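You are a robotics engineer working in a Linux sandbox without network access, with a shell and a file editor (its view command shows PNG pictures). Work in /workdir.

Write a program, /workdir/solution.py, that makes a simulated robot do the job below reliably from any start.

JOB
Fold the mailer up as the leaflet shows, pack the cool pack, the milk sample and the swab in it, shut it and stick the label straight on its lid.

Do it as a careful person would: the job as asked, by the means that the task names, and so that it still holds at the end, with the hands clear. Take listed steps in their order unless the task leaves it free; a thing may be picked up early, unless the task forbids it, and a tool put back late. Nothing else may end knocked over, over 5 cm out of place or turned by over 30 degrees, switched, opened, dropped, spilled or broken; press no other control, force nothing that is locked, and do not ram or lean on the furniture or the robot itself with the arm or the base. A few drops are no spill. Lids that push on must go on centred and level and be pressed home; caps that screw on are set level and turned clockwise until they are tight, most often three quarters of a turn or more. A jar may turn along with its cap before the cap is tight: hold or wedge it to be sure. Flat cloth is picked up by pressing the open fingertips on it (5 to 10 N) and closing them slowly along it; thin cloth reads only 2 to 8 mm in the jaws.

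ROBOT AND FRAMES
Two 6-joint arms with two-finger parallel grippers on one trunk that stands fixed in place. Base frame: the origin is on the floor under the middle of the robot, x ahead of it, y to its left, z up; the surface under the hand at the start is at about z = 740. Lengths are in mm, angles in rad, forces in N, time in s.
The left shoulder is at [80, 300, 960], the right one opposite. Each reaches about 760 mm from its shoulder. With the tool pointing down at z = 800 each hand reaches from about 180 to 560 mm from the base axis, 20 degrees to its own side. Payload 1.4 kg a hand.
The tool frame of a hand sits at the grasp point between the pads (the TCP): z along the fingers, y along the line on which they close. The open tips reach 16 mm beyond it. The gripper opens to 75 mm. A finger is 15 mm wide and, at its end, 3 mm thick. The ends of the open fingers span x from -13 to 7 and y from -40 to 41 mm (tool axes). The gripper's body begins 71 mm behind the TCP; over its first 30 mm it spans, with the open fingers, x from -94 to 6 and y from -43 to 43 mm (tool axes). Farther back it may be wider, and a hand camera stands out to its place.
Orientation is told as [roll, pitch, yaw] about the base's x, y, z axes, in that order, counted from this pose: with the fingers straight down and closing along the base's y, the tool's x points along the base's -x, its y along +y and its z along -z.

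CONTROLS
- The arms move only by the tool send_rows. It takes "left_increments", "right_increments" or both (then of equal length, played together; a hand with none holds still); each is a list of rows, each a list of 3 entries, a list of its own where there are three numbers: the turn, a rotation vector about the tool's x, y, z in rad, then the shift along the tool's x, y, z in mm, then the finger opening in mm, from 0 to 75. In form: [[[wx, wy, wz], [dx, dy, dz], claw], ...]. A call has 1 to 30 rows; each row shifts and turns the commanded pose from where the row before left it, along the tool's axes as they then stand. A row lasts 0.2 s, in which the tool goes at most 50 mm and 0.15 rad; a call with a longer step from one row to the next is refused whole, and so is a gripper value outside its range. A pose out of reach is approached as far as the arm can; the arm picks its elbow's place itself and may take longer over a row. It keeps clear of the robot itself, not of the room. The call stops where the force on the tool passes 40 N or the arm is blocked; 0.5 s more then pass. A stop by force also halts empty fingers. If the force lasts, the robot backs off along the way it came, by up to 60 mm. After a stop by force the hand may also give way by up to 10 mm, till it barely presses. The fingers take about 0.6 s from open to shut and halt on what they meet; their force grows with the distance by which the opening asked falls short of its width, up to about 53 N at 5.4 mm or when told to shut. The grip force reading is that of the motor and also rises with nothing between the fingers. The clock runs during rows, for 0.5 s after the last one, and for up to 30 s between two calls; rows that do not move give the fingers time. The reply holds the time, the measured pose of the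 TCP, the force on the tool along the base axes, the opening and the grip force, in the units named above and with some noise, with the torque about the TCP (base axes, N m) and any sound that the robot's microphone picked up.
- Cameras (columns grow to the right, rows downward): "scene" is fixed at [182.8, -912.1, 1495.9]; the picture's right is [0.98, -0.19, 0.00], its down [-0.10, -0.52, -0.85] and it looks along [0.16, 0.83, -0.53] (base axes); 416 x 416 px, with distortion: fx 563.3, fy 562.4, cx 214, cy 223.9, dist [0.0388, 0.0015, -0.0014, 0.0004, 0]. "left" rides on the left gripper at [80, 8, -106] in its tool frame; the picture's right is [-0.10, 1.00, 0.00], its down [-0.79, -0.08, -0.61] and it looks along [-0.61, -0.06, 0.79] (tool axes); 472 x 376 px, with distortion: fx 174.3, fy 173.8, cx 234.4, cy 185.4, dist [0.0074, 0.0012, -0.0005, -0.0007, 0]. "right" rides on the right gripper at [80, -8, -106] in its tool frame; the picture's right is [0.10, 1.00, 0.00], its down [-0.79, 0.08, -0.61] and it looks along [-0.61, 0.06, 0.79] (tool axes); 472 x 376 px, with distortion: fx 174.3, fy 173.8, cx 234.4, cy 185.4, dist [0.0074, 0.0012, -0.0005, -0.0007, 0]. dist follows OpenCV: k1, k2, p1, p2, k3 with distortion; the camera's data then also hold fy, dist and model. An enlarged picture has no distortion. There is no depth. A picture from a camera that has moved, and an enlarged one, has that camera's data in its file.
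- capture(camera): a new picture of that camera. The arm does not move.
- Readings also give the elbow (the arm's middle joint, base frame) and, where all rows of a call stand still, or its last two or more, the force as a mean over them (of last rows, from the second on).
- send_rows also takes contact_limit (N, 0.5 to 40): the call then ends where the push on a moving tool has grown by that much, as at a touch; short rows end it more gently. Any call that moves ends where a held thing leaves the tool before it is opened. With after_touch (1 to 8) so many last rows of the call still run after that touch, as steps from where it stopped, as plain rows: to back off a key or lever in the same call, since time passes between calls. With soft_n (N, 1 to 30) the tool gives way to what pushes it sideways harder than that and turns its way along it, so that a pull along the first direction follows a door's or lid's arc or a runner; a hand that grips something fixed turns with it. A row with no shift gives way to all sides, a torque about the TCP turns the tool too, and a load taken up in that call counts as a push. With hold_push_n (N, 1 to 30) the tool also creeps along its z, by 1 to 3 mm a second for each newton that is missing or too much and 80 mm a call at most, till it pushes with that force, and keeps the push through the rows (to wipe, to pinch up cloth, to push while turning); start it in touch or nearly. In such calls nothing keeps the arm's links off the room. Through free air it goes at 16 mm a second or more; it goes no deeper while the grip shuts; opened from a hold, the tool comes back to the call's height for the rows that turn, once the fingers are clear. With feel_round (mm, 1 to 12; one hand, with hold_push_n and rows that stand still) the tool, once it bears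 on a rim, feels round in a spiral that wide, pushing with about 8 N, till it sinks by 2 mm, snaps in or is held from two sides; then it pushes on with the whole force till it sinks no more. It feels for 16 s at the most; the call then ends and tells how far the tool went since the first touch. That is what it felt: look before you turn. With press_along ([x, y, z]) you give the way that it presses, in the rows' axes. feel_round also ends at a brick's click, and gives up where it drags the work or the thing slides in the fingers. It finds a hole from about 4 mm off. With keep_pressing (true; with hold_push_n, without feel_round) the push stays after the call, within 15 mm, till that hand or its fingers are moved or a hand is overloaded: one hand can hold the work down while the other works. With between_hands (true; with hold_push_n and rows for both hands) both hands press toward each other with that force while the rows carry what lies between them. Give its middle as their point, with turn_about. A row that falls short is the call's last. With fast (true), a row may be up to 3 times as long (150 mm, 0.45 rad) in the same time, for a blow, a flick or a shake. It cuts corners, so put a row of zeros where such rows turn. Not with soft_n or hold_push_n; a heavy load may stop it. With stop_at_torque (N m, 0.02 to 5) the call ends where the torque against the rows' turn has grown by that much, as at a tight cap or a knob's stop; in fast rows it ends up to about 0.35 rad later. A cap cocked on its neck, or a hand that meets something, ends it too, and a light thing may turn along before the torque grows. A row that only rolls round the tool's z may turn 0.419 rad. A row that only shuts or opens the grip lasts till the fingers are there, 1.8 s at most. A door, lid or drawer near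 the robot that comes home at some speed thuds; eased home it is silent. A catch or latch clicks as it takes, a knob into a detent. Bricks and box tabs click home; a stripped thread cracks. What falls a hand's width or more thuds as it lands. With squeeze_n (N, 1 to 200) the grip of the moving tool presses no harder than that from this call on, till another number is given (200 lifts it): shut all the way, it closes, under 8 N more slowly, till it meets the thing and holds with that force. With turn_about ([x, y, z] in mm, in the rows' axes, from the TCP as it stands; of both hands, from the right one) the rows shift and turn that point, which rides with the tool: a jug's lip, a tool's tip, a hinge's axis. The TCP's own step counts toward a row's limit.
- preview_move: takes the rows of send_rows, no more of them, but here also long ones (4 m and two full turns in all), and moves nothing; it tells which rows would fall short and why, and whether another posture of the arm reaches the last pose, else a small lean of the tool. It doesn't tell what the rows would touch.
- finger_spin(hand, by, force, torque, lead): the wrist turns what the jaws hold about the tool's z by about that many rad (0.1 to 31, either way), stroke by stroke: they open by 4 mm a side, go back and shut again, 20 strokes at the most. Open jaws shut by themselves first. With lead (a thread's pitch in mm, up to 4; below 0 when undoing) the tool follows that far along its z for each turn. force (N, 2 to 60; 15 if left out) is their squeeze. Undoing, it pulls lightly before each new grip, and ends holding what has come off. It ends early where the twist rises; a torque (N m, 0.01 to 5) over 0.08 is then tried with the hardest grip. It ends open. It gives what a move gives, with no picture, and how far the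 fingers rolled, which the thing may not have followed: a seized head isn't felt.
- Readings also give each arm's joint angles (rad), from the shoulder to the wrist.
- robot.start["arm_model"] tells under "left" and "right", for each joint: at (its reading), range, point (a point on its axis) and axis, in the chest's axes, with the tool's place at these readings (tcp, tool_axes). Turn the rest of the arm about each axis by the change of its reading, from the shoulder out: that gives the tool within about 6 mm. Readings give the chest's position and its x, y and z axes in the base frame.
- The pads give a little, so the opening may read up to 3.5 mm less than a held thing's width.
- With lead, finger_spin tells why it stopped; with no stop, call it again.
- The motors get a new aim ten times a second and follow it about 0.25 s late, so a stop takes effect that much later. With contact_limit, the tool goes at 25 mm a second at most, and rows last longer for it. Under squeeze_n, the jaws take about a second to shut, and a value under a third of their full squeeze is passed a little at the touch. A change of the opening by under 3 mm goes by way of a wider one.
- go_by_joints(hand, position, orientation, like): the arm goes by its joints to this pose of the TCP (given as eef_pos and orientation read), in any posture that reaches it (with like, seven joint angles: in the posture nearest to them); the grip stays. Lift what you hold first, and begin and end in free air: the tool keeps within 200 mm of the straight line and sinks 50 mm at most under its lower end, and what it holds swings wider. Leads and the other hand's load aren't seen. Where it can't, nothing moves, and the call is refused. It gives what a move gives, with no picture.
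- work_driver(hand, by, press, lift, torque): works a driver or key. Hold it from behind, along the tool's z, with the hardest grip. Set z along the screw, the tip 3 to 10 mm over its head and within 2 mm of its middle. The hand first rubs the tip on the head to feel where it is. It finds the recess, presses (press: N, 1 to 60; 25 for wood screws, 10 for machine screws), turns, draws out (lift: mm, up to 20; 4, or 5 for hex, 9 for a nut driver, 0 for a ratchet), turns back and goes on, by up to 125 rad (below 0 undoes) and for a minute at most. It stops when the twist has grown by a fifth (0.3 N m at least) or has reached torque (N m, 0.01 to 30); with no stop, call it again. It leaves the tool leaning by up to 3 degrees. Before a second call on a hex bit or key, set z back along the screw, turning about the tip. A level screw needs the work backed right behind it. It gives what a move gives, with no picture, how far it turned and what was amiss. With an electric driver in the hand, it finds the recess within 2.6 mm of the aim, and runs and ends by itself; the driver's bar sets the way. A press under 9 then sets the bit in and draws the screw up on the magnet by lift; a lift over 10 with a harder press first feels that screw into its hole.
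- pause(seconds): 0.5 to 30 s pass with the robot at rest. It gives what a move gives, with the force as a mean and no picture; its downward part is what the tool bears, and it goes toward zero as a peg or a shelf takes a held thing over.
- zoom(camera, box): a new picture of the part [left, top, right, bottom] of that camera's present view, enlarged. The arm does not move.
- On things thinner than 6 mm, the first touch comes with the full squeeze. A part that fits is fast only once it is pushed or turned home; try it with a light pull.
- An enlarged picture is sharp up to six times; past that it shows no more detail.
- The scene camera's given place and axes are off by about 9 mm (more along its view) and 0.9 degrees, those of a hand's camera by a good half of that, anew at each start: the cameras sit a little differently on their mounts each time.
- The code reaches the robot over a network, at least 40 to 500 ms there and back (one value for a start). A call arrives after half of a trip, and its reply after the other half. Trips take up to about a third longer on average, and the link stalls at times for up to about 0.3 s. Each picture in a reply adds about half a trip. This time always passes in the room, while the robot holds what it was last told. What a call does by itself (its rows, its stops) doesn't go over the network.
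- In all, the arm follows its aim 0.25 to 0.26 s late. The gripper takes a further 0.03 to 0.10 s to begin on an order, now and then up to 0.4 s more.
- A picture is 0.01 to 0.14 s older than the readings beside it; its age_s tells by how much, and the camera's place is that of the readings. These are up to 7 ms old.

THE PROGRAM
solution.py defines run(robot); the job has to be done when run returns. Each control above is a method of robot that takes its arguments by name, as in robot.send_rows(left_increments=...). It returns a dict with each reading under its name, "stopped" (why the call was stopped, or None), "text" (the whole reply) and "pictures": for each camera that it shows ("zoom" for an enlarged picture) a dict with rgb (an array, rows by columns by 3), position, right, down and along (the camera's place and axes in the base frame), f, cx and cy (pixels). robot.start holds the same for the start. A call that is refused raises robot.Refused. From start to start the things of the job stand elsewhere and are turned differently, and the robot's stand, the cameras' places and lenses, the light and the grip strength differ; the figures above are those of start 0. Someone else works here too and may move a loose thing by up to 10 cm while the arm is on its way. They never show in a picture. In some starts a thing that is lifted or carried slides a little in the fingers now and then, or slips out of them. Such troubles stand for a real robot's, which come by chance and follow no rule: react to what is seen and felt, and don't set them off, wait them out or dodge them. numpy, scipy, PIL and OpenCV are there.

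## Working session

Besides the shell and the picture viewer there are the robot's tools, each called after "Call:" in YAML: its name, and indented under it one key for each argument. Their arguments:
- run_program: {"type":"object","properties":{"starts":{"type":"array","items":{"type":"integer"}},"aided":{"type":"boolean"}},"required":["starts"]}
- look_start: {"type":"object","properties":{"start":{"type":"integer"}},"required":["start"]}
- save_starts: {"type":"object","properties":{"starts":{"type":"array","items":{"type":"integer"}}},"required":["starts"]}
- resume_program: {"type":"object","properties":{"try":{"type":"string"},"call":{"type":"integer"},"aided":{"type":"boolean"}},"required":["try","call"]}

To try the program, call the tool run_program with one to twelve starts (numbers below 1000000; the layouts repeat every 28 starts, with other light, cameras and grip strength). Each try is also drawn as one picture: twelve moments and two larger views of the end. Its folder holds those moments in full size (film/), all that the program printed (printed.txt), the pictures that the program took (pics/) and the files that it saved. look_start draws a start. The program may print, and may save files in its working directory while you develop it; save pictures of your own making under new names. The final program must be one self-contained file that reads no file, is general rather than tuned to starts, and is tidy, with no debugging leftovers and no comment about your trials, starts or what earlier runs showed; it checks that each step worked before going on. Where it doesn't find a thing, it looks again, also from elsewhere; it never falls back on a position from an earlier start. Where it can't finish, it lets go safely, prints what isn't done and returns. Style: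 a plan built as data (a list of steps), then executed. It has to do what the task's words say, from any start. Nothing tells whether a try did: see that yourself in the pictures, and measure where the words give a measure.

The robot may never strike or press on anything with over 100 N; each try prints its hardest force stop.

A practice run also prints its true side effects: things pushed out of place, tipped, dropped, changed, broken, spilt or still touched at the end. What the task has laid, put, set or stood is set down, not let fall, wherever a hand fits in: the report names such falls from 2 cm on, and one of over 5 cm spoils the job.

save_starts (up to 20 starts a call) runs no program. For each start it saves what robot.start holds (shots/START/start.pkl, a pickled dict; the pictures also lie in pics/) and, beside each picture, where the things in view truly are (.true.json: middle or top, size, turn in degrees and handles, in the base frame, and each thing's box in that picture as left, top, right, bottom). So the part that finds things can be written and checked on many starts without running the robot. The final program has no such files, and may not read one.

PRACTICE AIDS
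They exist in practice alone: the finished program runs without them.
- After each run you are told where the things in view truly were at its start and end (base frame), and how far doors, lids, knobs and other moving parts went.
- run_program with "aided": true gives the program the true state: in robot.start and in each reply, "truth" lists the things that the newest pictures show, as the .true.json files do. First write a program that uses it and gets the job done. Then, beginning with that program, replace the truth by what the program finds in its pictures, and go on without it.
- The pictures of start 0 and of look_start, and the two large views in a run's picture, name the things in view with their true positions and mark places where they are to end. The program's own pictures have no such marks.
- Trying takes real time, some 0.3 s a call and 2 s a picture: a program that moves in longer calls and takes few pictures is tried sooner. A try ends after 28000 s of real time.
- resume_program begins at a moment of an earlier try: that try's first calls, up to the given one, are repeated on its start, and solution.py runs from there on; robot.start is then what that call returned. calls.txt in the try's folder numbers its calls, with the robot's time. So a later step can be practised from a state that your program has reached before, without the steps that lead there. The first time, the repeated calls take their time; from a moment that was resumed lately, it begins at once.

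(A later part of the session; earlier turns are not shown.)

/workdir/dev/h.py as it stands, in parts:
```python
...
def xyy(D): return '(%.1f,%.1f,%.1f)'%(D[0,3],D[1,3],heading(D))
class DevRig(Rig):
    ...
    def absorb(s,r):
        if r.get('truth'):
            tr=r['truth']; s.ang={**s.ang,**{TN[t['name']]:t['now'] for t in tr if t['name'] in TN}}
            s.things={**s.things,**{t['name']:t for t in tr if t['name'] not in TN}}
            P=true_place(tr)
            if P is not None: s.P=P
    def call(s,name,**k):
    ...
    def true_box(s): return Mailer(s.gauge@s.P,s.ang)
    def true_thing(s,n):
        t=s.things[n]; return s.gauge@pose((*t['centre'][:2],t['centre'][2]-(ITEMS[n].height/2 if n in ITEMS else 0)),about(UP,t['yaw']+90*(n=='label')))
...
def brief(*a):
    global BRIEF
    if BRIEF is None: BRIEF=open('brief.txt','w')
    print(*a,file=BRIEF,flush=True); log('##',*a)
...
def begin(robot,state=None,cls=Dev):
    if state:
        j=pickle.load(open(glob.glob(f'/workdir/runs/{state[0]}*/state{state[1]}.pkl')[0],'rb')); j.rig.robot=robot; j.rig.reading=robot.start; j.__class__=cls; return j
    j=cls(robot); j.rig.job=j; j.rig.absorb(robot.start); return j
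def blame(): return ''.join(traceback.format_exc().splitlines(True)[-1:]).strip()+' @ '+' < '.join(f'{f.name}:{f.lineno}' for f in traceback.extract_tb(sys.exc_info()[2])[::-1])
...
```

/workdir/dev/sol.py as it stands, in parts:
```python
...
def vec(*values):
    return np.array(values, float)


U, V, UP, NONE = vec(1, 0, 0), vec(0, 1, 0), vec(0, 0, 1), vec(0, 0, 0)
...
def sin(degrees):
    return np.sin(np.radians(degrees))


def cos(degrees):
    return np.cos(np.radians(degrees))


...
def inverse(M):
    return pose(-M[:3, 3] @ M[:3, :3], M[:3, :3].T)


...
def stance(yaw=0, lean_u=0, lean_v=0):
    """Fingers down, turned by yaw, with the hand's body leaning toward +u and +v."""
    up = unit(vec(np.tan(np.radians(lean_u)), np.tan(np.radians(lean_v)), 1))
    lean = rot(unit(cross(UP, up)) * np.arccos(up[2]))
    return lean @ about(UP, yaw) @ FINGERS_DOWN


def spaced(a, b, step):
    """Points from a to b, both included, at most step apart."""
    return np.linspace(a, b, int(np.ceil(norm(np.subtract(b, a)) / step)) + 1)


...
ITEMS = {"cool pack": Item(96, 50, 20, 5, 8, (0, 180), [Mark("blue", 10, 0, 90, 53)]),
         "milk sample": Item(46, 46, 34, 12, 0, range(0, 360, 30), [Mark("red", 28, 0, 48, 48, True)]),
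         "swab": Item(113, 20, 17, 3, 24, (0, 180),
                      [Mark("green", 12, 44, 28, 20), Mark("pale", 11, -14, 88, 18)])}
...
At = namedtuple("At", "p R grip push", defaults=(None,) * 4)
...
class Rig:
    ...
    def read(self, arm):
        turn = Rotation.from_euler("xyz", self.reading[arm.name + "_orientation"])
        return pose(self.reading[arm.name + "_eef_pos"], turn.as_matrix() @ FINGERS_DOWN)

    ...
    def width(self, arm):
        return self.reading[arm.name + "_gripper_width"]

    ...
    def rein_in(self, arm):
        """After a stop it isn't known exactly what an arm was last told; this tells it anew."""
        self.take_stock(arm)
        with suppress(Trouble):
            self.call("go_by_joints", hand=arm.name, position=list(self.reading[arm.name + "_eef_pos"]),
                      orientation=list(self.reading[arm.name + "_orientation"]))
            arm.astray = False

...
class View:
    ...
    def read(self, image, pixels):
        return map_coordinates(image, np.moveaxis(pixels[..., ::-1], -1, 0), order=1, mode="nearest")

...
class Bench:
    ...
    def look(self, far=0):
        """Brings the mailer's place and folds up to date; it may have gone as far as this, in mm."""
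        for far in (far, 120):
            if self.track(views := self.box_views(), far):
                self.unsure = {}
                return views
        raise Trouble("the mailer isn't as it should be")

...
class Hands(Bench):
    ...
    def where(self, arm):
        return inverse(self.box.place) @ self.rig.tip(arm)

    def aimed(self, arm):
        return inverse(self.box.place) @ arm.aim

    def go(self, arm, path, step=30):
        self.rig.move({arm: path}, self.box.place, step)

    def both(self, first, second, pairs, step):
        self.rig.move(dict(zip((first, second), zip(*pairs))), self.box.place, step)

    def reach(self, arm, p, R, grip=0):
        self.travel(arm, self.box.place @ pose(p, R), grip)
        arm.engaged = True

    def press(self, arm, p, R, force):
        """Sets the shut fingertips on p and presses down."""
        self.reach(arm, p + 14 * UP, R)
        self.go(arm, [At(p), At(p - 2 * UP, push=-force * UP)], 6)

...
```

```bash
cd /workdir; cat > solution.py <<'EOF'
import sys; sys.path.insert(0,'/workdir/dev')
from h import *
def trial(j,lean,F,tilt,g,down,v=-50,slow=1):
    arm,holder=j.right,j.left; out=-U; reach=61; hinge=vec(-59,v,0); R=stance(90,-lean,tilt)
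    weight=holder.push@j.box.place[:3,:3]
    centre=hinge-R[:,1]*np.sign(R[:,1]@out)*g/2; edge=centre+reach*out
    def at(angle,dn=0):
        p=centre+reach*(out*cos(angle)+UP*sin(angle))-0.45*F*out
        return At(p,push=-out*F-UP*max(F*(sin(angle)-0.2),dn)),At(push=weight+0.6*F*out)
    if not arm.engaged: j.reach(arm,edge+7*out+14*UP,R,g)
    j.go(arm,[At(edge+7*out+6*UP,R,g),At(edge+7*out+UP),At(edge+5*out,push=-6*UP),At(edge,push=-2*out-4.5*UP)],5)
    j.both(arm,holder,[at(0,d) for d in down],8)
    w=j.where(arm); ang=np.degrees(np.arcsin(-w[0,2]))
    j.both(arm,holder,[at(a) for a in ((0,0.7,1.5,3,5.5,8) if slow else (3,8))],8)
    f=j.rig.ang['front']; w2=j.where(arm)
    brief(f'lean {lean} F {F} tilt {tilt} g {g} down {down} v {v} slow {slow}: at',w[:3,3].round(1),'ang %.1f'%-ang,'-> front %.1f'%f,w2[:3,3].round(), xyy(inverse(j.box.place)@j.rig.true_box().place))
    p=j.aimed(arm)[:3,3]
    j.both(arm,holder,[(At(p+8*out,push=NONE),At(push=weight)),(At(vec(*(edge+9*out)[:2],p[2]+3)),At())],8)
@guarded
def run(robot):
    j=begin(robot,('079_start4',186),Watch); r=j.rig; r.absorb(robot.start); r.verbose=0
    for a in j.arm.values(): a.grip=r.width(a); r.rein_in(a)
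    r.call('capture',camera='scene'); j.box=r.true_box(); j.items={n:r.true_thing(n) for n in ITEMS}; j.look()
    j.press(j.left,vec(25,5,2.5),stance(-25,10,30),16)
    D=(4.5,3,2,2)
    for a in [(4,10,-3,60,D),(8,10,-3,60,D),(12,10,-3,60,D),(18,10,-3,60,D),(4,5,-3,60,D),(8,5,-3,60,D),(8,3,-3,60,D),(14,5,-3,60,D),
              (4,10,5,60,D),(4,10,-10,60,D),(8,7,5,60,D),(8,7,-12,60,D),(4,10,-3,60,(6,6,6,6)),(4,10,-3,60,D,-50,0),(8,7,-3,60,D,-50,0),(2,10,-3,75,D),
              (8,7,-3,0,D),(0,7,-3,0,D),(-5,7,-3,0,D),(25,5,-3,0,D),(4,10,-3,60,D,-75),(4,10,-3,60,D,-25)]:
        try: trial(j,*a)
        except Trouble: brief(a,blame()[:120]); r.rein_in(j.right); j.press(j.left,vec(25,5,2.5),stance(-25,10,30),16)
EOF
```

```text
(no output)
```

Call:
resume_program:
  try: "079_start4"
  call: 369
  aided: true

```text
start 4: the program ran to its end; ended at 816 s after 102 calls; force stops 1, the hardest at 40 N; side effects: ms box is still touched; picture: runs/083_start4/film.png
truly, at the start (base frame, mm): mailer middle [255.0, 9.0, 741.0], turned -81.0 degrees; cool pack middle [357.0, 257.0, 750.0], turned 172.0 degrees; mailer inside top [259.0, 10.0, 743.0], turned -81.0 degrees; milk sample middle [493.0, 211.0, 757.0], turned -135.0 degrees; swab middle [452.0, 363.0, 748.0], turned 145.0 degrees; label middle [485.0, -282.0, 815.0], turned -130.0 degrees; mailer right outer wall middle [273.0, -111.0, 741.0], turned to -0.0 degrees (shut 90.0, open 0.0); mailer right wall top middle [278.0, -144.0, 741.0], turned to 0.0 degrees (shut 90.0, open 0.0); mailer right back ear middle [359.0, -90.0, 741.0], turned to 0.0 degrees (shut 90.0, open 0.0); mailer back wall middle [343.0, 23.0, 741.0], turned to -0.0 degrees (shut 90.0, open 0.0); mailer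 right front ear middle [185.0, -116.0, 741.0], turned to -0.0 degrees (shut 90.0, open 0.0); mailer front wall middle [167.0, -4.0, 741.0], turned to 0.0 degrees (shut 90.0, open 0.0); mailer right inner wall middle [283.0, -177.0, 741.0], turned to 0.0 degrees (shut 90.0, open 0.0); mailer right lid wing middle [447.0, -65.0, 741.0], turned to 0.0 degrees (shut 90.0, open 0.0); mailer lid middle [430.0, 36.0, 741.0], turned to -0.0 degrees (shut 90.0, open 0.0); mailer left outer wall middle [237.0, 129.0, 741.0], turned to -0.0 degrees (shut 90.0, open 0.0)
truly, at the end (base frame, mm): mailer middle [338.0, 13.0, 741.0], turned -55.0 degrees; cool pack middle [309.0, 336.0, 750.0], turned 180.0 degrees; mailer inside top [341.0, 15.0, 743.0], turned -55.0 degrees; milk sample middle [569.0, 316.0, 757.0], turned -45.0 degrees; swab middle [452.0, 363.0, 748.0], turned 145.0 degrees; label middle [485.0, -282.0, 815.0], turned -130.0 degrees; mailer front wall middle [265.0, -38.0, 742.0], turned to 0.6 degrees (shut 90.0, open 0.0); mailer back wall middle [412.0, 64.0, 741.0], turned to 0.0 degrees (shut 90.0, open 0.0); mailer right front ear middle [330.0, -131.0, 742.0], turned to 0.1 degrees (shut 90.0, open 0.0); mailer left outer wall middle [269.0, 113.0, 742.0], turned to 0.6 degrees (shut 90.0, open 0.0); mailer left back ear middle [346.0, 157.0, 742.0], turned to 0.0 degrees (shut 90.0, open 0.0); mailer right outer wall middle [407.0, -87.0, 742.0], turned to 0.3 degrees (shut 90.0, open 0.0); mailer right back ear middle [475.0, -30.0, 742.0], turned to 0.2 degrees (shut 90.0, open 0.0); mailer left front ear middle [201.0, 57.0, 742.0], turned to 0.0 degrees (shut 90.0, open 0.0); mailer left wall top middle [250.0, 141.0, 742.0], turned to 0.1 degrees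 (shut 90.0, open 0.0); mailer lid middle [484.0, 114.0, 741.0], turned to -0.0 degrees (shut 90.0, open 0.0)
truly, parts that move: mailer right outer wall turns from 90 (shut) to 0 (open) degrees: -0 at the start, -0 to 0.3 on the way, 0.3 at the end; mailer right wall top turns from 90 (shut) to 0 (open) degrees: 0 at the start, 0 to 0.6 on the way, 0.2 at the end; mailer right back ear turns from 90 (shut) to 0 (open) degrees: 0 at the start, 0 to 0.2 on the way, 0.2 at the end; mailer back wall turns from 90 (shut) to 0 (open) degrees: -0 at the start, -0 to -0 on the way, 0 at the end; mailer right front ear turns from 90 (shut) to 0 (open) degrees: -0 at the start, -0 to 0.1 on the way, 0.1 at the end; mailer front wall turns from 90 (shut) to 0 (open) degrees: 0 at the start, 0 to 6.9 on the way, 0.6 at the end; mailer right inner wall turns from 90 (shut) to 0 (open) degrees: 0 at the start, 0 to 0.3 on the way, 0.1 at the end; mailer right lid wing turns from 90 (shut) to 0 (open) degrees: 0 at the start, 0 to 0.1 on the way, 0.1 at the end
```

```bash
cd /workdir; cat runs/083*/brief.txt | cut -c1-170
```

```text
  195 look  (0.5,-0.7,0.1) drift0  | err  
lean 4 F 10 tilt -3 g 60 down (4.5, 3, 2, 2) v -50 slow 1: at [-85.7 -49.9   2.6] ang 3.8 -> front 5.6 [-85. -50.   9.] (-0.4,0.9,-0.0)
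lean 8 F 10 tilt -3 g 60 down (4.5, 3, 2, 2) v -50 slow 1: at [-86.  -48.7   4.4] ang 8.1 -> front 6.1 [-86. -49.  12.] (-0.2,0.8,0.2)
lean 12 F 10 tilt -3 g 60 down (4.5, 3, 2, 2) v -50 slow 1: at [-86.  -49.3   6.9] ang 11.9 -> front 6.4 [-85. -50.  14.] (0.2,0.9,0.4)
lean 18 F 10 tilt -3 g 60 down (4.5, 3, 2, 2) v -50 slow 1: at [-85.2 -50.3  10.5] ang 18.2 -> front 4.9 [-85. -50.  16.] (1.2,0.5,0.5)
lean 4 F 5 tilt -3 g 60 down (4.5, 3, 2, 2) v -50 slow 1: at [-85.5 -50.5   2.2] ang 4.3 -> front 5.5 [-85. -50.   9.] (1.0,0.7,0.7)
lean 8 F 5 tilt -3 g 60 down (4.5, 3, 2, 2) v -50 slow 1: at [-85.4 -49.9   4.8] ang 8.3 -> front 6.9 [-85. -50.  12.] (1.0,0.7,0.7)
lean 8 F 3 tilt -3 g 60 down (4.5, 3, 2, 2) v -50 slow 1: at [-86.8 -48.5   4.3] ang 8.3 -> front 1.0 [-77. -48.  14.] (1.0,0.7,0.7)
lean 14 F 5 tilt -3 g 60 down (4.5, 3, 2, 2) v -50 slow 1: at [-86.5 -48.2   7.9] ang 14.2 -> front 0.3 [-66. -44.  23.] (1.0,0.7,0.7)
lean 4 F 10 tilt 5 g 60 down (4.5, 3, 2, 2) v -50 slow 1: at [-84.2 -50.4   2.7] ang 4.1 -> front 5.1 [-84. -50.   9.] (1.2,0.5,0.9)
lean 4 F 10 tilt -10 g 60 down (4.5, 3, 2, 2) v -50 slow 1: at [-84.4 -52.4   2.8] ang 4.2 -> front 6.2 [-84. -51.  10.] (1.2,0.5,0.9)
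lean 8 F 7 tilt 5 g 60 down (4.5, 3, 2, 2) v -50 slow 1: at [-85.3 -48.    4.6] ang 8.2 -> front 6.1 [-84. -48.  12.] (1.3,0.8,1.0)
lean 8 F 7 tilt -12 g 60 down (4.5, 3, 2, 2) v -50 slow 1: at [-84.5 -52.1   5.5] ang 8.2 -> front 6.3 [-83. -52.  12.] (1.5,0.6,0.8)
lean 4 F 10 tilt -3 g 60 down (6, 6, 6, 6) v -50 slow 1: at [-83.5 -50.6   2.5] ang 4.3 -> front 1.0 [-47. -43.  17.] (1.3,0.8,1.0)
lean 4 F 10 tilt -3 g 60 down (4.5, 3, 2, 2) v -50 slow 0: at [-83.7 -49.8   2.4] ang 4.2 -> front 6.2 [-83. -50.  10.] (1.3,0.8,1.0)
lean 8 F 7 tilt -3 g 60 down (4.5, 3, 2, 2) v -50 slow 0: at [-83.6 -51.1   5.1] ang 8.5 -> front 6.2 [-83. -50.  11.] (2.2,0.8,1.1)
lean 2 F 10 tilt -3 g 75 down (4.5, 3, 2, 2) v -50 slow 1: at [-75.3 -49.3   2.4] ang 2.4 -> front 5.1 [-75. -49.   8.] (2.6,0.8,1.1)
lean 8 F 7 tilt -3 g 0 down (4.5, 3, 2, 2) v -50 slow 1: at [-114.7  -49.3    0.6] ang 8.4 -> front 6.6 [-114.  -49.    8.] (3.1,0.8,1.2)
lean 0 F 7 tilt -3 g 0 down (4.5, 3, 2, 2) v -50 slow 1: at [-114.4  -50.4    0.2] ang 0.2 -> front 5.5 [-114.  -50.    7.] (3.2,1.0,1.4)
lean -5 F 7 tilt -3 g 0 down (4.5, 3, 2, 2) v -50 slow 1: at [-114.7  -49.2    0.1] ang -4.6 -> front 5.8 [-114.  -49.    7.] (3.2,1.0,1.4)
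(25, 5, -3, 0, (4.5, 3, 2, 2)) sol.NoRoute: the right hand can't reach [ 246. -101.  746.] @ command:296 < move:653 < move:67 < go:1349 < trial:11 < ru
lean 4 F 10 tilt -3 g 60 down (4.5, 3, 2, 2) v -75 slow 1: at [-81.2 -74.2   4.1] ang 4.8 -> front 4.0 [-81. -74.  10.] (3.5,3.2,1.4)
lean 4 F 10 tilt -3 g 60 down (4.5, 3, 2, 2) v -25 slow 1: at [-82.1 -25.5   2.6] ang 4.6 -> front 0.6 [-51. -18.  18.] (3.3,3.3,1.5)
```

```bash
cd /workdir; python - <<'EOF'
s=open('solution.py').read()
s=s.replace("v=-50,slow=1)","v=-50,slow=8)").replace("((0,0.7,1.5,3,5.5,8) if slow else (3,8))","(0,0.7,1.5,*spaced(3,slow,2.5))")
i=s.index("    for a in [(4,10"); k=s.index("        try: trial")
s=s[:i]+"    for a in [(4,10,-3,60,D,-50,e) for e in (10.5,13,13,15.5)]+[(8,7,-3,60,D,-50,13),(8,10,-3,60,D,-50,13),(4,6,-3,60,D,-50,13),(8,7,-3,0,D,-50,13),(0,7,-3,0,D,-50,13)]+[(4,10,-3,60,D,-50,e) for e in (18,23,30)]:\n"+s[k:]
open('solution.py','w').write(s)
EOF
cp solution.py dev/prisetest.py
```

```text
(no output)
```

Call:
resume_program:
  try: "079_start4"
  call: 369
  aided: true

```text
start 4: the program ran to its end; ended at 744 s after 62 calls; force stops 0; side effects: ms box is still touched; picture: runs/084_start4/film.png
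truly, at the start (base frame, mm): mailer middle [255.0, 9.0, 741.0], turned -81.0 degrees; cool pack middle [357.0, 257.0, 750.0], turned 172.0 degrees; mailer inside top [259.0, 10.0, 743.0], turned -81.0 degrees; milk sample middle [493.0, 211.0, 757.0], turned -135.0 degrees; swab middle [452.0, 363.0, 748.0], turned 145.0 degrees; label middle [485.0, -282.0, 815.0], turned -130.0 degrees; mailer right outer wall middle [273.0, -111.0, 741.0], turned to -0.0 degrees (shut 90.0, open 0.0); mailer right wall top middle [278.0, -144.0, 741.0], turned to 0.0 degrees (shut 90.0, open 0.0); mailer right back ear middle [359.0, -90.0, 741.0], turned to 0.0 degrees (shut 90.0, open 0.0); mailer back wall middle [343.0, 23.0, 741.0], turned to -0.0 degrees (shut 90.0, open 0.0); mailer right front ear middle [185.0, -116.0, 741.0], turned to -0.0 degrees (shut 90.0, open 0.0); mailer front wall middle [167.0, -4.0, 741.0], turned to 0.0 degrees (shut 90.0, open 0.0); mailer right inner wall middle [283.0, -177.0, 741.0], turned to 0.0 degrees (shut 90.0, open 0.0); mailer right lid wing middle [447.0, -65.0, 741.0], turned to 0.0 degrees (shut 90.0, open 0.0); mailer lid middle [430.0, 36.0, 741.0], turned to -0.0 degrees (shut 90.0, open 0.0); mailer left outer wall middle [237.0, 129.0, 741.0], turned to -0.0 degrees (shut 90.0, open 0.0)
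truly, at the end (base frame, mm): mailer middle [338.0, 10.0, 741.0], turned -56.0 degrees; cool pack middle [309.0, 336.0, 750.0], turned 180.0 degrees; mailer inside top [342.0, 13.0, 743.0], turned -56.0 degrees; milk sample middle [569.0, 316.0, 757.0], turned -45.0 degrees; swab middle [452.0, 363.0, 748.0], turned 145.0 degrees; label middle [485.0, -282.0, 815.0], turned -130.0 degrees; mailer back wall middle [413.0, 61.0, 741.0], turned to 0.0 degrees (shut 90.0, open 0.0); mailer front wall middle [264.0, -40.0, 742.0], turned to 0.7 degrees (shut 90.0, open 0.0); mailer right front ear middle [329.0, -133.0, 742.0], turned to 0.1 degrees (shut 90.0, open 0.0); mailer left outer wall middle [270.0, 111.0, 742.0], turned to 0.1 degrees (shut 90.0, open 0.0); mailer left back ear middle [348.0, 154.0, 742.0], turned to 0.0 degrees (shut 90.0, open 0.0); mailer right outer wall middle [406.0, -90.0, 742.0], turned to 0.1 degrees (shut 90.0, open 0.0); mailer right back ear middle [475.0, -34.0, 742.0], turned to 0.2 degrees (shut 90.0, open 0.0); mailer left wall top middle [251.0, 139.0, 742.0], turned to 0.1 degrees (shut 90.0, open 0.0); mailer lid middle [485.0, 110.0, 742.0], turned to -0.0 degrees (shut 90.0, open 0.0); mailer left front ear middle [202.0, 55.0, 742.0], turned to 0.0 degrees (shut 90.0, open 0.0)
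truly, parts that move: mailer right outer wall turns from 90 (shut) to 0 (open) degrees: -0 at the start, -0 to 0.1 on the way, 0.1 at the end; mailer right wall top turns from 90 (shut) to 0 (open) degrees: 0 at the start, 0 to 0.5 on the way, 0.4 at the end; mailer right back ear turns from 90 (shut) to 0 (open) degrees: 0 at the start, 0 to 0.2 on the way, 0.2 at the end; mailer back wall turns from 90 (shut) to 0 (open) degrees: -0 at the start, -0 to -0 on the way, 0 at the end; mailer right front ear turns from 90 (shut) to 0 (open) degrees: -0 at the start, -0 to 0.1 on the way, 0.1 at the end; mailer front wall turns from 90 (shut) to 0 (open) degrees: 0 at the start, 0 to 12.9 on the way, 0.7 at the end; mailer right inner wall turns from 90 (shut) to 0 (open) degrees: 0 at the start, 0 to 0.2 on the way, 0.2 at the end; mailer right lid wing turns from 90 (shut) to 0 (open) degrees: 0 at the start, 0 to 0 on the way, 0 at the end
```

```bash
cd /workdir; cat runs/084*/brief.txt | cut -c1-170
```

```text
  195 look  (0.4,-0.9,0.0) drift0  | err  
lean 4 F 10 tilt -3 g 60 down (4.5, 3, 2, 2) v -50 slow 10.5: at [-85.4 -49.8   2.5] ang 4.0 -> front 8.4 [-85. -50.  12.] (0.3,1.1,0.4)
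lean 4 F 10 tilt -3 g 60 down (4.5, 3, 2, 2) v -50 slow 13: at [-85.5 -51.1   2.2] ang 4.0 -> front 11.8 [-84. -51.  15.] (0.3,1.1,0.4)
lean 4 F 10 tilt -3 g 60 down (4.5, 3, 2, 2) v -50 slow 13: at [-85.2 -49.5   2.2] ang 4.2 -> front 10.2 [-84. -50.  14.] (0.3,1.1,0.4)
lean 4 F 10 tilt -3 g 60 down (4.5, 3, 2, 2) v -50 slow 15.5: at [-84.9 -51.    2.7] ang 4.4 -> front 12.9 [-83. -51.  17.] (0.3,1.1,0.4)
lean 8 F 7 tilt -3 g 60 down (4.5, 3, 2, 2) v -50 slow 13: at [-85.7 -50.1   4.7] ang 8.3 -> front 10.8 [-84. -51.  17.] (0.3,1.1,0.4)
lean 8 F 10 tilt -3 g 60 down (4.5, 3, 2, 2) v -50 slow 13: at [-84.6 -50.1   4.8] ang 8.1 -> front 11.3 [-84. -50.  18.] (0.8,0.8,0.5)
lean 4 F 6 tilt -3 g 60 down (4.5, 3, 2, 2) v -50 slow 13: at [-85.7 -49.5   2.3] ang 4.7 -> front 0.9 [-56. -43.  20.] (0.8,0.8,0.5)
lean 8 F 7 tilt -3 g 0 down (4.5, 3, 2, 2) v -50 slow 13: at [-116.6  -49.3    0.3] ang 8.4 -> front 11.2 [-115.  -49.   13.] (1.1,0.9,0.7)
lean 0 F 7 tilt -3 g 0 down (4.5, 3, 2, 2) v -50 slow 13: at [-116.2  -49.7    0.1] ang 0.6 -> front 11.8 [-115.  -50.   13.] (1.8,1.0,0.7)
lean 4 F 10 tilt -3 g 60 down (4.5, 3, 2, 2) v -50 slow 18: at [-83.3 -49.    3.2] ang 5.0 -> front 1.0 [-41. -42.  28.] (2.0,0.9,0.8)
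lean 4 F 10 tilt -3 g 60 down (4.5, 3, 2, 2) v -50 slow 23: at [-83.7 -51.1   2.9] ang 5.1 -> front 0.8 [-41. -42.  33.] (1.8,1.0,0.7)
lean 4 F 10 tilt -3 g 60 down (4.5, 3, 2, 2) v -50 slow 30: at [-83.5 -49.3   2.6] ang 4.9 -> front 0.7 [-36. -41.  39.] (1.4,0.9,1.0)
```

```bash
cd /workdir; wc -l src/*; cat src/g_hands.py
```

```text
   152 src/a_geometry.py
   188 src/b_arm.py
   167 src/c_mailer.py
    50 src/c_things.py
   205 src/d_rig.py
   327 src/e_vision.py
   230 src/f_bench.py
   339 src/g_hands.py
   351 src/h_job.py
    52 src/i_plan.py
  2061 total
# ---------------------------------------------------------------- handling

def together(*entries):
    """Poses that the hands take at one time: (side, fingertips' place, stance, opening), in the mailer's frame."""
    return [[(side, pose(p, R), grip) for side, p, R, grip in entries]]


def poses(*entries):
    """Poses that the hands take one after the other."""
    return [together(entry)[0] for entry in entries]


WORK_PLACES = sorted(lattice((280, -30, -15), (460, 135, 45), 5)[::2, ::3].reshape(-1, 3).tolist(),
                     key=lambda p: abs(p[0] - 375) / 6 + abs(p[1] - 10) / 10 + abs(p[2]))
OUTER, INNER = 1, -1
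SLIDE_LOSS = 0.14   # the share of its way by which the mailer lags behind the fingers
SPARE_PLACES = lattice((260, 200), (560, 400), 20).reshape(-1, 2)


class Hands(Bench):
    """Ways of pressing, lifting, folding, sliding and carrying; places are in the mailer's frame."""

    def where(self, arm):
        return inverse(self.box.place) @ self.rig.tip(arm)

    def aimed(self, arm):
        return inverse(self.box.place) @ arm.aim

    def go(self, arm, path, step=30):
        self.rig.move({arm: path}, self.box.place, step)

    def both(self, first, second, pairs, step):
        self.rig.move(dict(zip((first, second), zip(*pairs))), self.box.place, step)

    def reach(self, arm, p, R, grip=0):
        self.travel(arm, self.box.place @ pose(p, R), grip)
        arm.engaged = True

    def press(self, arm, p, R, force):
        """Sets the shut fingertips on p and presses down."""
        self.reach(arm, p + 14 * UP, R)
        self.go(arm, [At(p), At(p - 2 * UP, push=-force * UP)], 6)

    def lift_off(self, arm, height=25):
        p = self.aimed(arm)[:3, 3]
        self.go(arm, [At(p + 2 * UP, push=NONE), At(p + height * UP)], 15)
        arm.engaged = False

    def pinch(self, arm, p, R, depth=35, grip=26):
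        """Grips a panel from its edge."""
        self.reach(arm, p - depth * R[:, 2], R, grip)
        self.go(arm, [At(p), At(grip=0), At(), At(), At()], 10)
        if self.rig.width(arm) < 0.8:
            raise Trouble(f"the {arm.name} hand missed the card")

    def release(self, arm, grip=24, depth=40):
        """Opens the fingers and draws them back along themselves."""
        M = self.aimed(arm)
        self.go(arm, [At(grip=grip, push=NONE), At(), At(), At(M[:3, 3] - depth * M[:3, 2] + 10 * UP)], 12)
        arm.engaged = False

    def let_go(self):
        """Frees both hands from whatever they are at; the one that holds the card comes last."""
        for arm in sorted(self.arm.values(), key=lambda arm: (arm.grip == 0, self.rig.width(arm) > 0.8)):
            if arm.engaged:
                arm.load, width = NO_POINTS, self.rig.width(arm)
                with suppress(Trouble):
                    if arm.grip:
                        self.go(arm, [At(grip=min(width + 16, 75), push=NONE), At(), At()])
                        self.lift_off(arm, 70)
                    else:
                        self.release(arm, min(width + 16, 75) if width > 0.8 else 0, 50)
                arm.engaged = False

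    # ------------------------------------------------------------ folding

    def settle(self, arm, p, along):
        """Makes up for what the soft arm has fallen short of p along a direction."""
        for _ in range(2):
            short = (p - self.where(arm)[:3, 3]) @ along
            if short < 1:
                break
            self.go(arm, [At(self.aimed(arm)[:3, 3] + along * min(short, 8)), At()], 6)

    def prise(self, arm, out, hinge, reach, stance_at):
        """Lifts an edge off the table: the outer finger's pad thrusts flat against it and rises with it.

        A lift that slips still leaves the edge a little higher, for a deeper bite at the next.
        """
        holder = self.arm[-arm.side]
        weight = holder.push @ self.box.place[:3, :3]

        def at(angle, down=0):
            force = np.interp(angle, [27, 50], [10, 4.5])
            p = centre + reach * (out * cos(angle) + UP * sin(angle)) - 0.45 * force * out
            push = -out * force - UP * max(force * (sin(angle) - 0.2), down)
            return At(p, push=push), At(push=weight + 0.6 * force * out)

        def overshoot():
            return (self.aimed(arm) - self.where(arm))[:3, 3] @ out

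        for R in map(stance_at, (4, 4, 6, 3, 5)):
            centre = hinge - R[:, 1] * np.sign(R[:, 1] @ out) * 30
            edge = centre + reach * out
            if not arm.engaged:
                self.reach(arm, edge + 7 * out + 14 * UP, R, 60)
            self.go(arm, [At(edge + 7 * out + UP, R), At(edge + 5 * out, push=-6 * UP),
                          At(edge, push=-2 * out - 4.5 * UP)], 5)
            self.both(arm, holder, [at(0, down) for down in (4.5, 3, 2, 2)], 8)
            self.both(arm, holder, [at(angle) for angle in (0, 0.7, 1.5, *spaced(3, 30, 2.5), 30)], 8)
            if held := overshoot() < 15:
                self.both(arm, holder, [at(angle) for angle in (*spaced(33, 52, 3), 52, 52, 52)], 8)
                held = overshoot() < 8
            p = self.aimed(arm)[:3, 3]
            self.both(arm, holder, [(At(p + 8 * out, push=NONE), At(push=weight)),
                                    (At(vec(*(edge + 9 * out)[:2], p[2])), At())], 8)
            if held:
                break
        self.lift_off(arm, 15)
        self.lift_off(holder)

    def touching(self, arm, box, flap, spot, R, bite=0, grip=0, finger=OUTER):
        """Where the fingertips just bear on the outside of a flap; if they are open, one of them does.

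        A flap that still slopes outward is pushed by its edge, which clings to the
        finger: the tips then keep bite below it.
        """
        panel, F = PANELS[flap], box.frame(flap)
        side = finger * np.sign(R[:, 1] @ panel.out)
        points = (arm.FINGERS[side, True] if grip else arm.fingers(0, fine=True)) @ R.T
        aside = -side * R[:, 1] * grip / 2
        if bite and F[:3, :3] @ panel.out @ panel.out > 0:
            shift = (points[abs(points[:, 2] - bite) < 1.2] @ -panel.out).max()
            return apply(F, vec(*spot, 0) + panel.out * bite) - UP * bite + panel.out * shift + aside
        p = apply(F, (*spot, 0))
        points = apply(inverse(F), p + points)
        return p - F[:3, 2] * points[within(panel.outline, points), 2].max() + aside

    def bearing(self, arm, flap, angle, spot, R, grip, rest, bite):
        """The waypoint that holds a flap at this angle against its crease."""
        panel, box = PANELS[flap], self.box.bent({flap: angle})
        F = box.frame(flap)[:3, :3]
        sprung = 0 if rest is None else np.clip(angle - rest + 4, 0, 10 + 0.36 * angle)
        force = CREASE_STIFFNESS * panel.crease * sprung / ((vec(*spot, 0) - panel.hinge) @ panel.out)
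        push = force * F @ (UP - panel.out * (np.interp(angle, [30, 70, 90], [2, 1, 0]) if bite else 0))
        return At(self.touching(arm, box, flap, spot, R, bite, grip) + push * (0.4, 0.4, 0.1), R, grip, push)

    def crease(self, arm, flap, spot, stance_at, peak, bite=0, dwell=6, run_up=9, grip_at=lambda angle: 0):
        """Pushes a flap round to peak, holds it there and lets it spring back."""
        rest = self.box.angles[flap]
        start, sprung = max(rest, 18) if bite else rest, max(0.6 * peak, min(rest, peak))

        def at(angle, loaded=True):
            return self.bearing(arm, flap, angle, spot, stance_at(angle), grip_at(angle), rest if loaded else None, bite)

        first = at(start, False)
        back = PANELS[flap].out if bite and rest < 90 else -self.box.frame(flap)[:3, 2]
        self.reach(arm, first.p + run_up * back + UP * max(14 - first.p[2], 0), first.R, first.grip)
        self.expect(flap, sprung, -30, sprung + 22)
        self.go(arm, [At(first.p + 9 * back), first] + [at(a) for a in spaced(start, peak, 8)[1:]] + [At()], 8)
        self.settle(arm, at(peak).p, unit(at(peak).push))
        self.rig.wait(dwell)
        self.go(arm, [at(a, False) for a in spaced(peak, max(peak * 0.55 - 12, rest - 5), 12)], 12)

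    # ------------------------------------------------------------ sliding the mailer

    def fixture_gap(self):
        """A measure of how far the mailer, as it is folded now, would be from the leaflet and the feeder."""
        footprint, things = self.box.footprint(40), self.fixtures()
        things = cKDTree(things[things[:, 2] < TABLE + 15, :2])
        return lambda place: min(things.query(apply(place, footprint)[:, :2], distance_upper_bound=30)[0].min(), 30)

    def work_place(self, needs):
        """Where the mailer should lie for the hands to take these poses: where it is, if that will do."""
        gap, lying, things = self.fixture_gap(), self.box.footprint(8), cKDTree(self.fixtures())

        def margins(place):
            yield (apply(place, lying)[:, 0].min() - self.edge) / 4
            yield gap(place) - 10
            for moment in needs:
                links = None
                for s, tip, grip in moment:
                    arm, tip = self.arm[s], place @ tip
                    yield arm.slack(arm.joints(tip @ inverse(TCP_TO_TIP)), grip).min()
                    yield arm.gap(tip, grip, things) - 12
                    if links is not None:
                        yield (arm.link_gap(tip, links) - LINK_GAP) / 2
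                    links = arm.links(tip)

        best, most = self.box.place, min(margins(self.box.place)) + 3
        for place in (on_table(*numbers) for numbers in WORK_PLACES if most < 3):
            if all(margin > most + 0.5 for margin in margins(place)):
                best, most = place, min(margins(place))
        return best

    def slide_route(self, goal):
        """Places from here to goal, 20 degrees apart at most, that swerve round the fixtures."""
        gap, start = self.fixture_gap(), self.box.place
        swerves = sorted(lattice((-150, -150, 0), (150, 150, 0), 10).reshape(-1, 3), key=norm)
        short, routes = wrap(heading(goal) - heading(start)), []
        for turn in (short, short - 360 * np.sign(short)) if abs(short) > 120 else (short,):
            route, cost = [], abs(turn)
            for t in np.linspace(0, 1, 2 + int(max(abs(turn) / 20, norm((goal - start)[:3, 3]) / 80)))[1:-1]:
                place = on_table(*(start + (goal - start) * t)[:2, 3], heading(start) + turn * t)
                swerve = next((swerve for swerve in swerves if gap(pose(swerve) @ place) > 16), swerves[-1])
                route, cost = route + [pose(swerve) @ place], cost + norm(swerve)
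            routes.append((cost, route + [goal]))
        return min(routes, key=lambda found: found[0])[1]

    def slide(self, route):
        """Slides the mailer through these places under two fingertips."""
        angles, yaw = self.box.angles, wrap(heading(blend(self.box.place, route[-1], 0.5)))
        spot = vec(0, 106, CARD) if angles["outer", 1] < 30 else vec(0, 86, 63) if angles["lid"] < 60 else vec(0, 66, 64)
        turn, outward = about(UP, -yaw * (abs(yaw) > 35)), 32 if angles["wing", 1] > 20 and angles["lid"] < 60 else 14
        lean = np.interp(self.box.place[0, 3], [240, 320, 400, 540], [20, 0, 0, -20])
        grips = {arm: pose(turn @ (spot * (1, s, 1)), turn @ stance(0, lean, outward * s)) for s, arm in self.arm.items()}
        for arm, grip in grips.items():
            self.press(arm, grip[:3, 3] + UP, grip[:3, :3], 5)
        paths, places = {arm: [] for arm in grips}, [self.box.place] + route
        places[-1] = blend(places[-2], places[-1], 1 + SLIDE_LOSS)
        for here, there in zip(places, places[1:]):
            for arm, grip in grips.items():
                A, B = here @ grip, there @ grip
                paths[arm] += [At(A[:3, 3] - UP, push=3 * unit(B[:3, 3] - A[:3, 3]) - 5 * UP), At(B[:3, 3] - UP, B[:3, :3])]
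        self.rig.move({arm: path + [At(push=-4 * UP)] for arm, path in paths.items()}, step=8)
        self.box.place = route[-1]
        for arm in grips:
            self.lift_off(arm)
        self.look(far=32)

    def make_ready(self, needs):
        """Brings the mailer to where the hands can take these poses, with nothing in their way."""
        for _ in range(10):
            goal = self.work_place(needs)
            route = [] if goal is self.box.place else self.slide_route(goal)
            self.clear_away([self.box.place] + route)
            if not route:
                return
            self.slide(route[:2] if abs(wrap(heading(goal) - heading(self.box.place))) > 45 else route)
        raise Trouble("the mailer won't slide to where it can be worked on")

    # ------------------------------------------------------------ carrying

    def clear_away(self, places):
        """Sets aside the items that would be in the way of the mailer at any of these places."""
        footprint = self.box.footprint(70)
        swept = np.vstack([apply(place, footprint) for place in places])

        def gap(name, place):
            return cKDTree(swept[:, :2]).query(apply(place, ITEMS[name].points())[:, :2])[0].min()

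        for name, place in list(self.items.items()):
            if gap(name, place) < 35:
                if better := [spare for spare in self.spare_places(name, swept) if gap(name, spare) > gap(name, place) + 15]:
                    self.carry(name, better)

    def spare_places(self, name, swept):
        """Free places for an item, well off the points swept; the best come first."""
        others = [apply(place, ITEMS[other].points()) for other, place in self.items.items() if other != name]
        swept, others = cKDTree(swept[:, :2]), cKDTree(np.vstack(others + [self.fixtures()])[:, :2])

        def cost(place):
            points = apply(place, ITEMS[name].points()[::4])[:, :2]
            gaps = swept.query(points)[0].min(), others.query(points)[0].min(), points[:, 0].min() - self.edge
            return (vec(65, 45, 25) - gaps).clip(0) @ (20, 100, 50) + place[1, 3] + abs(place[0, 3] - 400) / 2

        return sorted((on_table(x, y, 0) for x, y in SPARE_PLACES), key=cost)[:40]

    def grasp_for(self, name, goals):
        """The roomiest grip that takes an item from where it lies and sets it down at the first goal it can."""
        item, arm, things = ITEMS[name], self.left, self.obstacles(name)
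        tall = cKDTree(things[things[:, 2] > TABLE + 70])
        around = cKDTree(things[things[:, 2] > TABLE + 1])
        grasps, takes = item.grasps(), {}

        def tightness(tip, grip, rise, low):
            path = [pose(UP * height) @ tip for height in (0, rise / 2, rise)]
            if not all(arm.reaches(M, 4, grip) for M in path[::2]):
                return np.inf
            return sum(max(0, room - min(arm.gap(M, grip, near) for M in path))
                       for near, room in ((low, 10), (tall, 26)))

        for goal in goals:
            best, least, inside = None, 30, cKDTree(things[things[:, 2] > goal[2, 3] + 1])
            for number, (grasp, cost) in enumerate(grasps):
                if cost < least and number not in takes:
                    takes[number] = cost + tightness(self.items[name] @ grasp, item.width + 20, 60, around)
                for turn in item.turns if takes.get(number, np.inf) < least else ():
                    put = goal @ pose(R=about(UP, turn))
                    total = takes[number] + tightness(put @ grasp, item.width + 8, 76, inside)
                    if total < least:
                        best, least = (grasp, put), total - 0.5
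            if best:
                return best
        raise Trouble(f"there is no way to grip the {name}")

    def approach(self, name, goals):
        """Brings the open hand over an item, and makes sure from there that it still lies so."""
        item, arm = ITEMS[name], self.left
        for _ in range(3):
            self.items[name] = self.inspect(arm, name, self.items[name])
            grasp, put = self.grasp_for(name, goals)
            self.travel(arm, pose(60 * UP) @ self.items[name] @ grasp, item.width + 20)
            view = self.view(arm, apply(self.items[name], block(150, 110, 30, 60)))
            place, score = fit_marks([view], item.marks, self.items[name], (3, 2, 1))
            if score > 0.2 and norm((place - self.items[name])[:3, 3]) < 17:
                return grasp, put
        raise Trouble(f"the {name} isn't where it was seen")

    def holds(self, name):
        return abs(self.rig.width(self.left) - ITEMS[name].width) < 7

    def carry(self, name, goals):
        """Picks an item up and sets it down at one of the goals; if it slips out, it is picked up anew."""
        item, arm, rig = ITEMS[name], self.left, self.rig
        for _ in range(4):
            grasp, put = self.approach(name, goals)
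            take, place = self.items[name] @ grasp, put @ grasp
            arm.engaged = True
            rig.move({arm: [At(take[:3, 3], take[:3, :3]), At(), At(grip=item.width), At(grip=0), At(), At(), At()]},
                     step=8, squeeze_n=25)
            place = place @ pose(U * (inverse(take) @ rig.tip(arm))[0, 3])
            rig.move({arm: [At(take[:3, 3] + 25 * UP)]}, step=12)
            if self.holds(name):
                arm.load = apply(inverse(grasp), item.points())
                over = pose((*place[:2, 3], TABLE + (78 if put[2, 3] > TABLE + 1 else 20) + grasp[2, 3]), place[:3, :3])
                self.travel(arm, over, 0, but=name)
            if delivered := self.holds(name):
                rig.move({arm: [At(place[:3, 3] + 8 * UP), At()]}, step=10)
                short = (place - rig.tip(arm))[:3, 3] * (0.7, 0.7, 0)
                rig.move({arm: [At(place[:3, 3] + short, push=-3 * UP), At()]}, step=3)
                self.items[name] = put
            arm.load, here = NO_POINTS, arm.aim[:3, 3]
            rig.move({arm: [At(grip=item.width + 8, push=NONE), At(), At()]}, squeeze_n=200)
            rig.move({arm: [At(here + 20 * UP), At(vec(*here[:2], max(here[2] + 20, TABLE + 85)))]}, step=12)
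            arm.engaged = False
            if delivered:
                return
        raise Trouble(f"the {name} keeps slipping")
```

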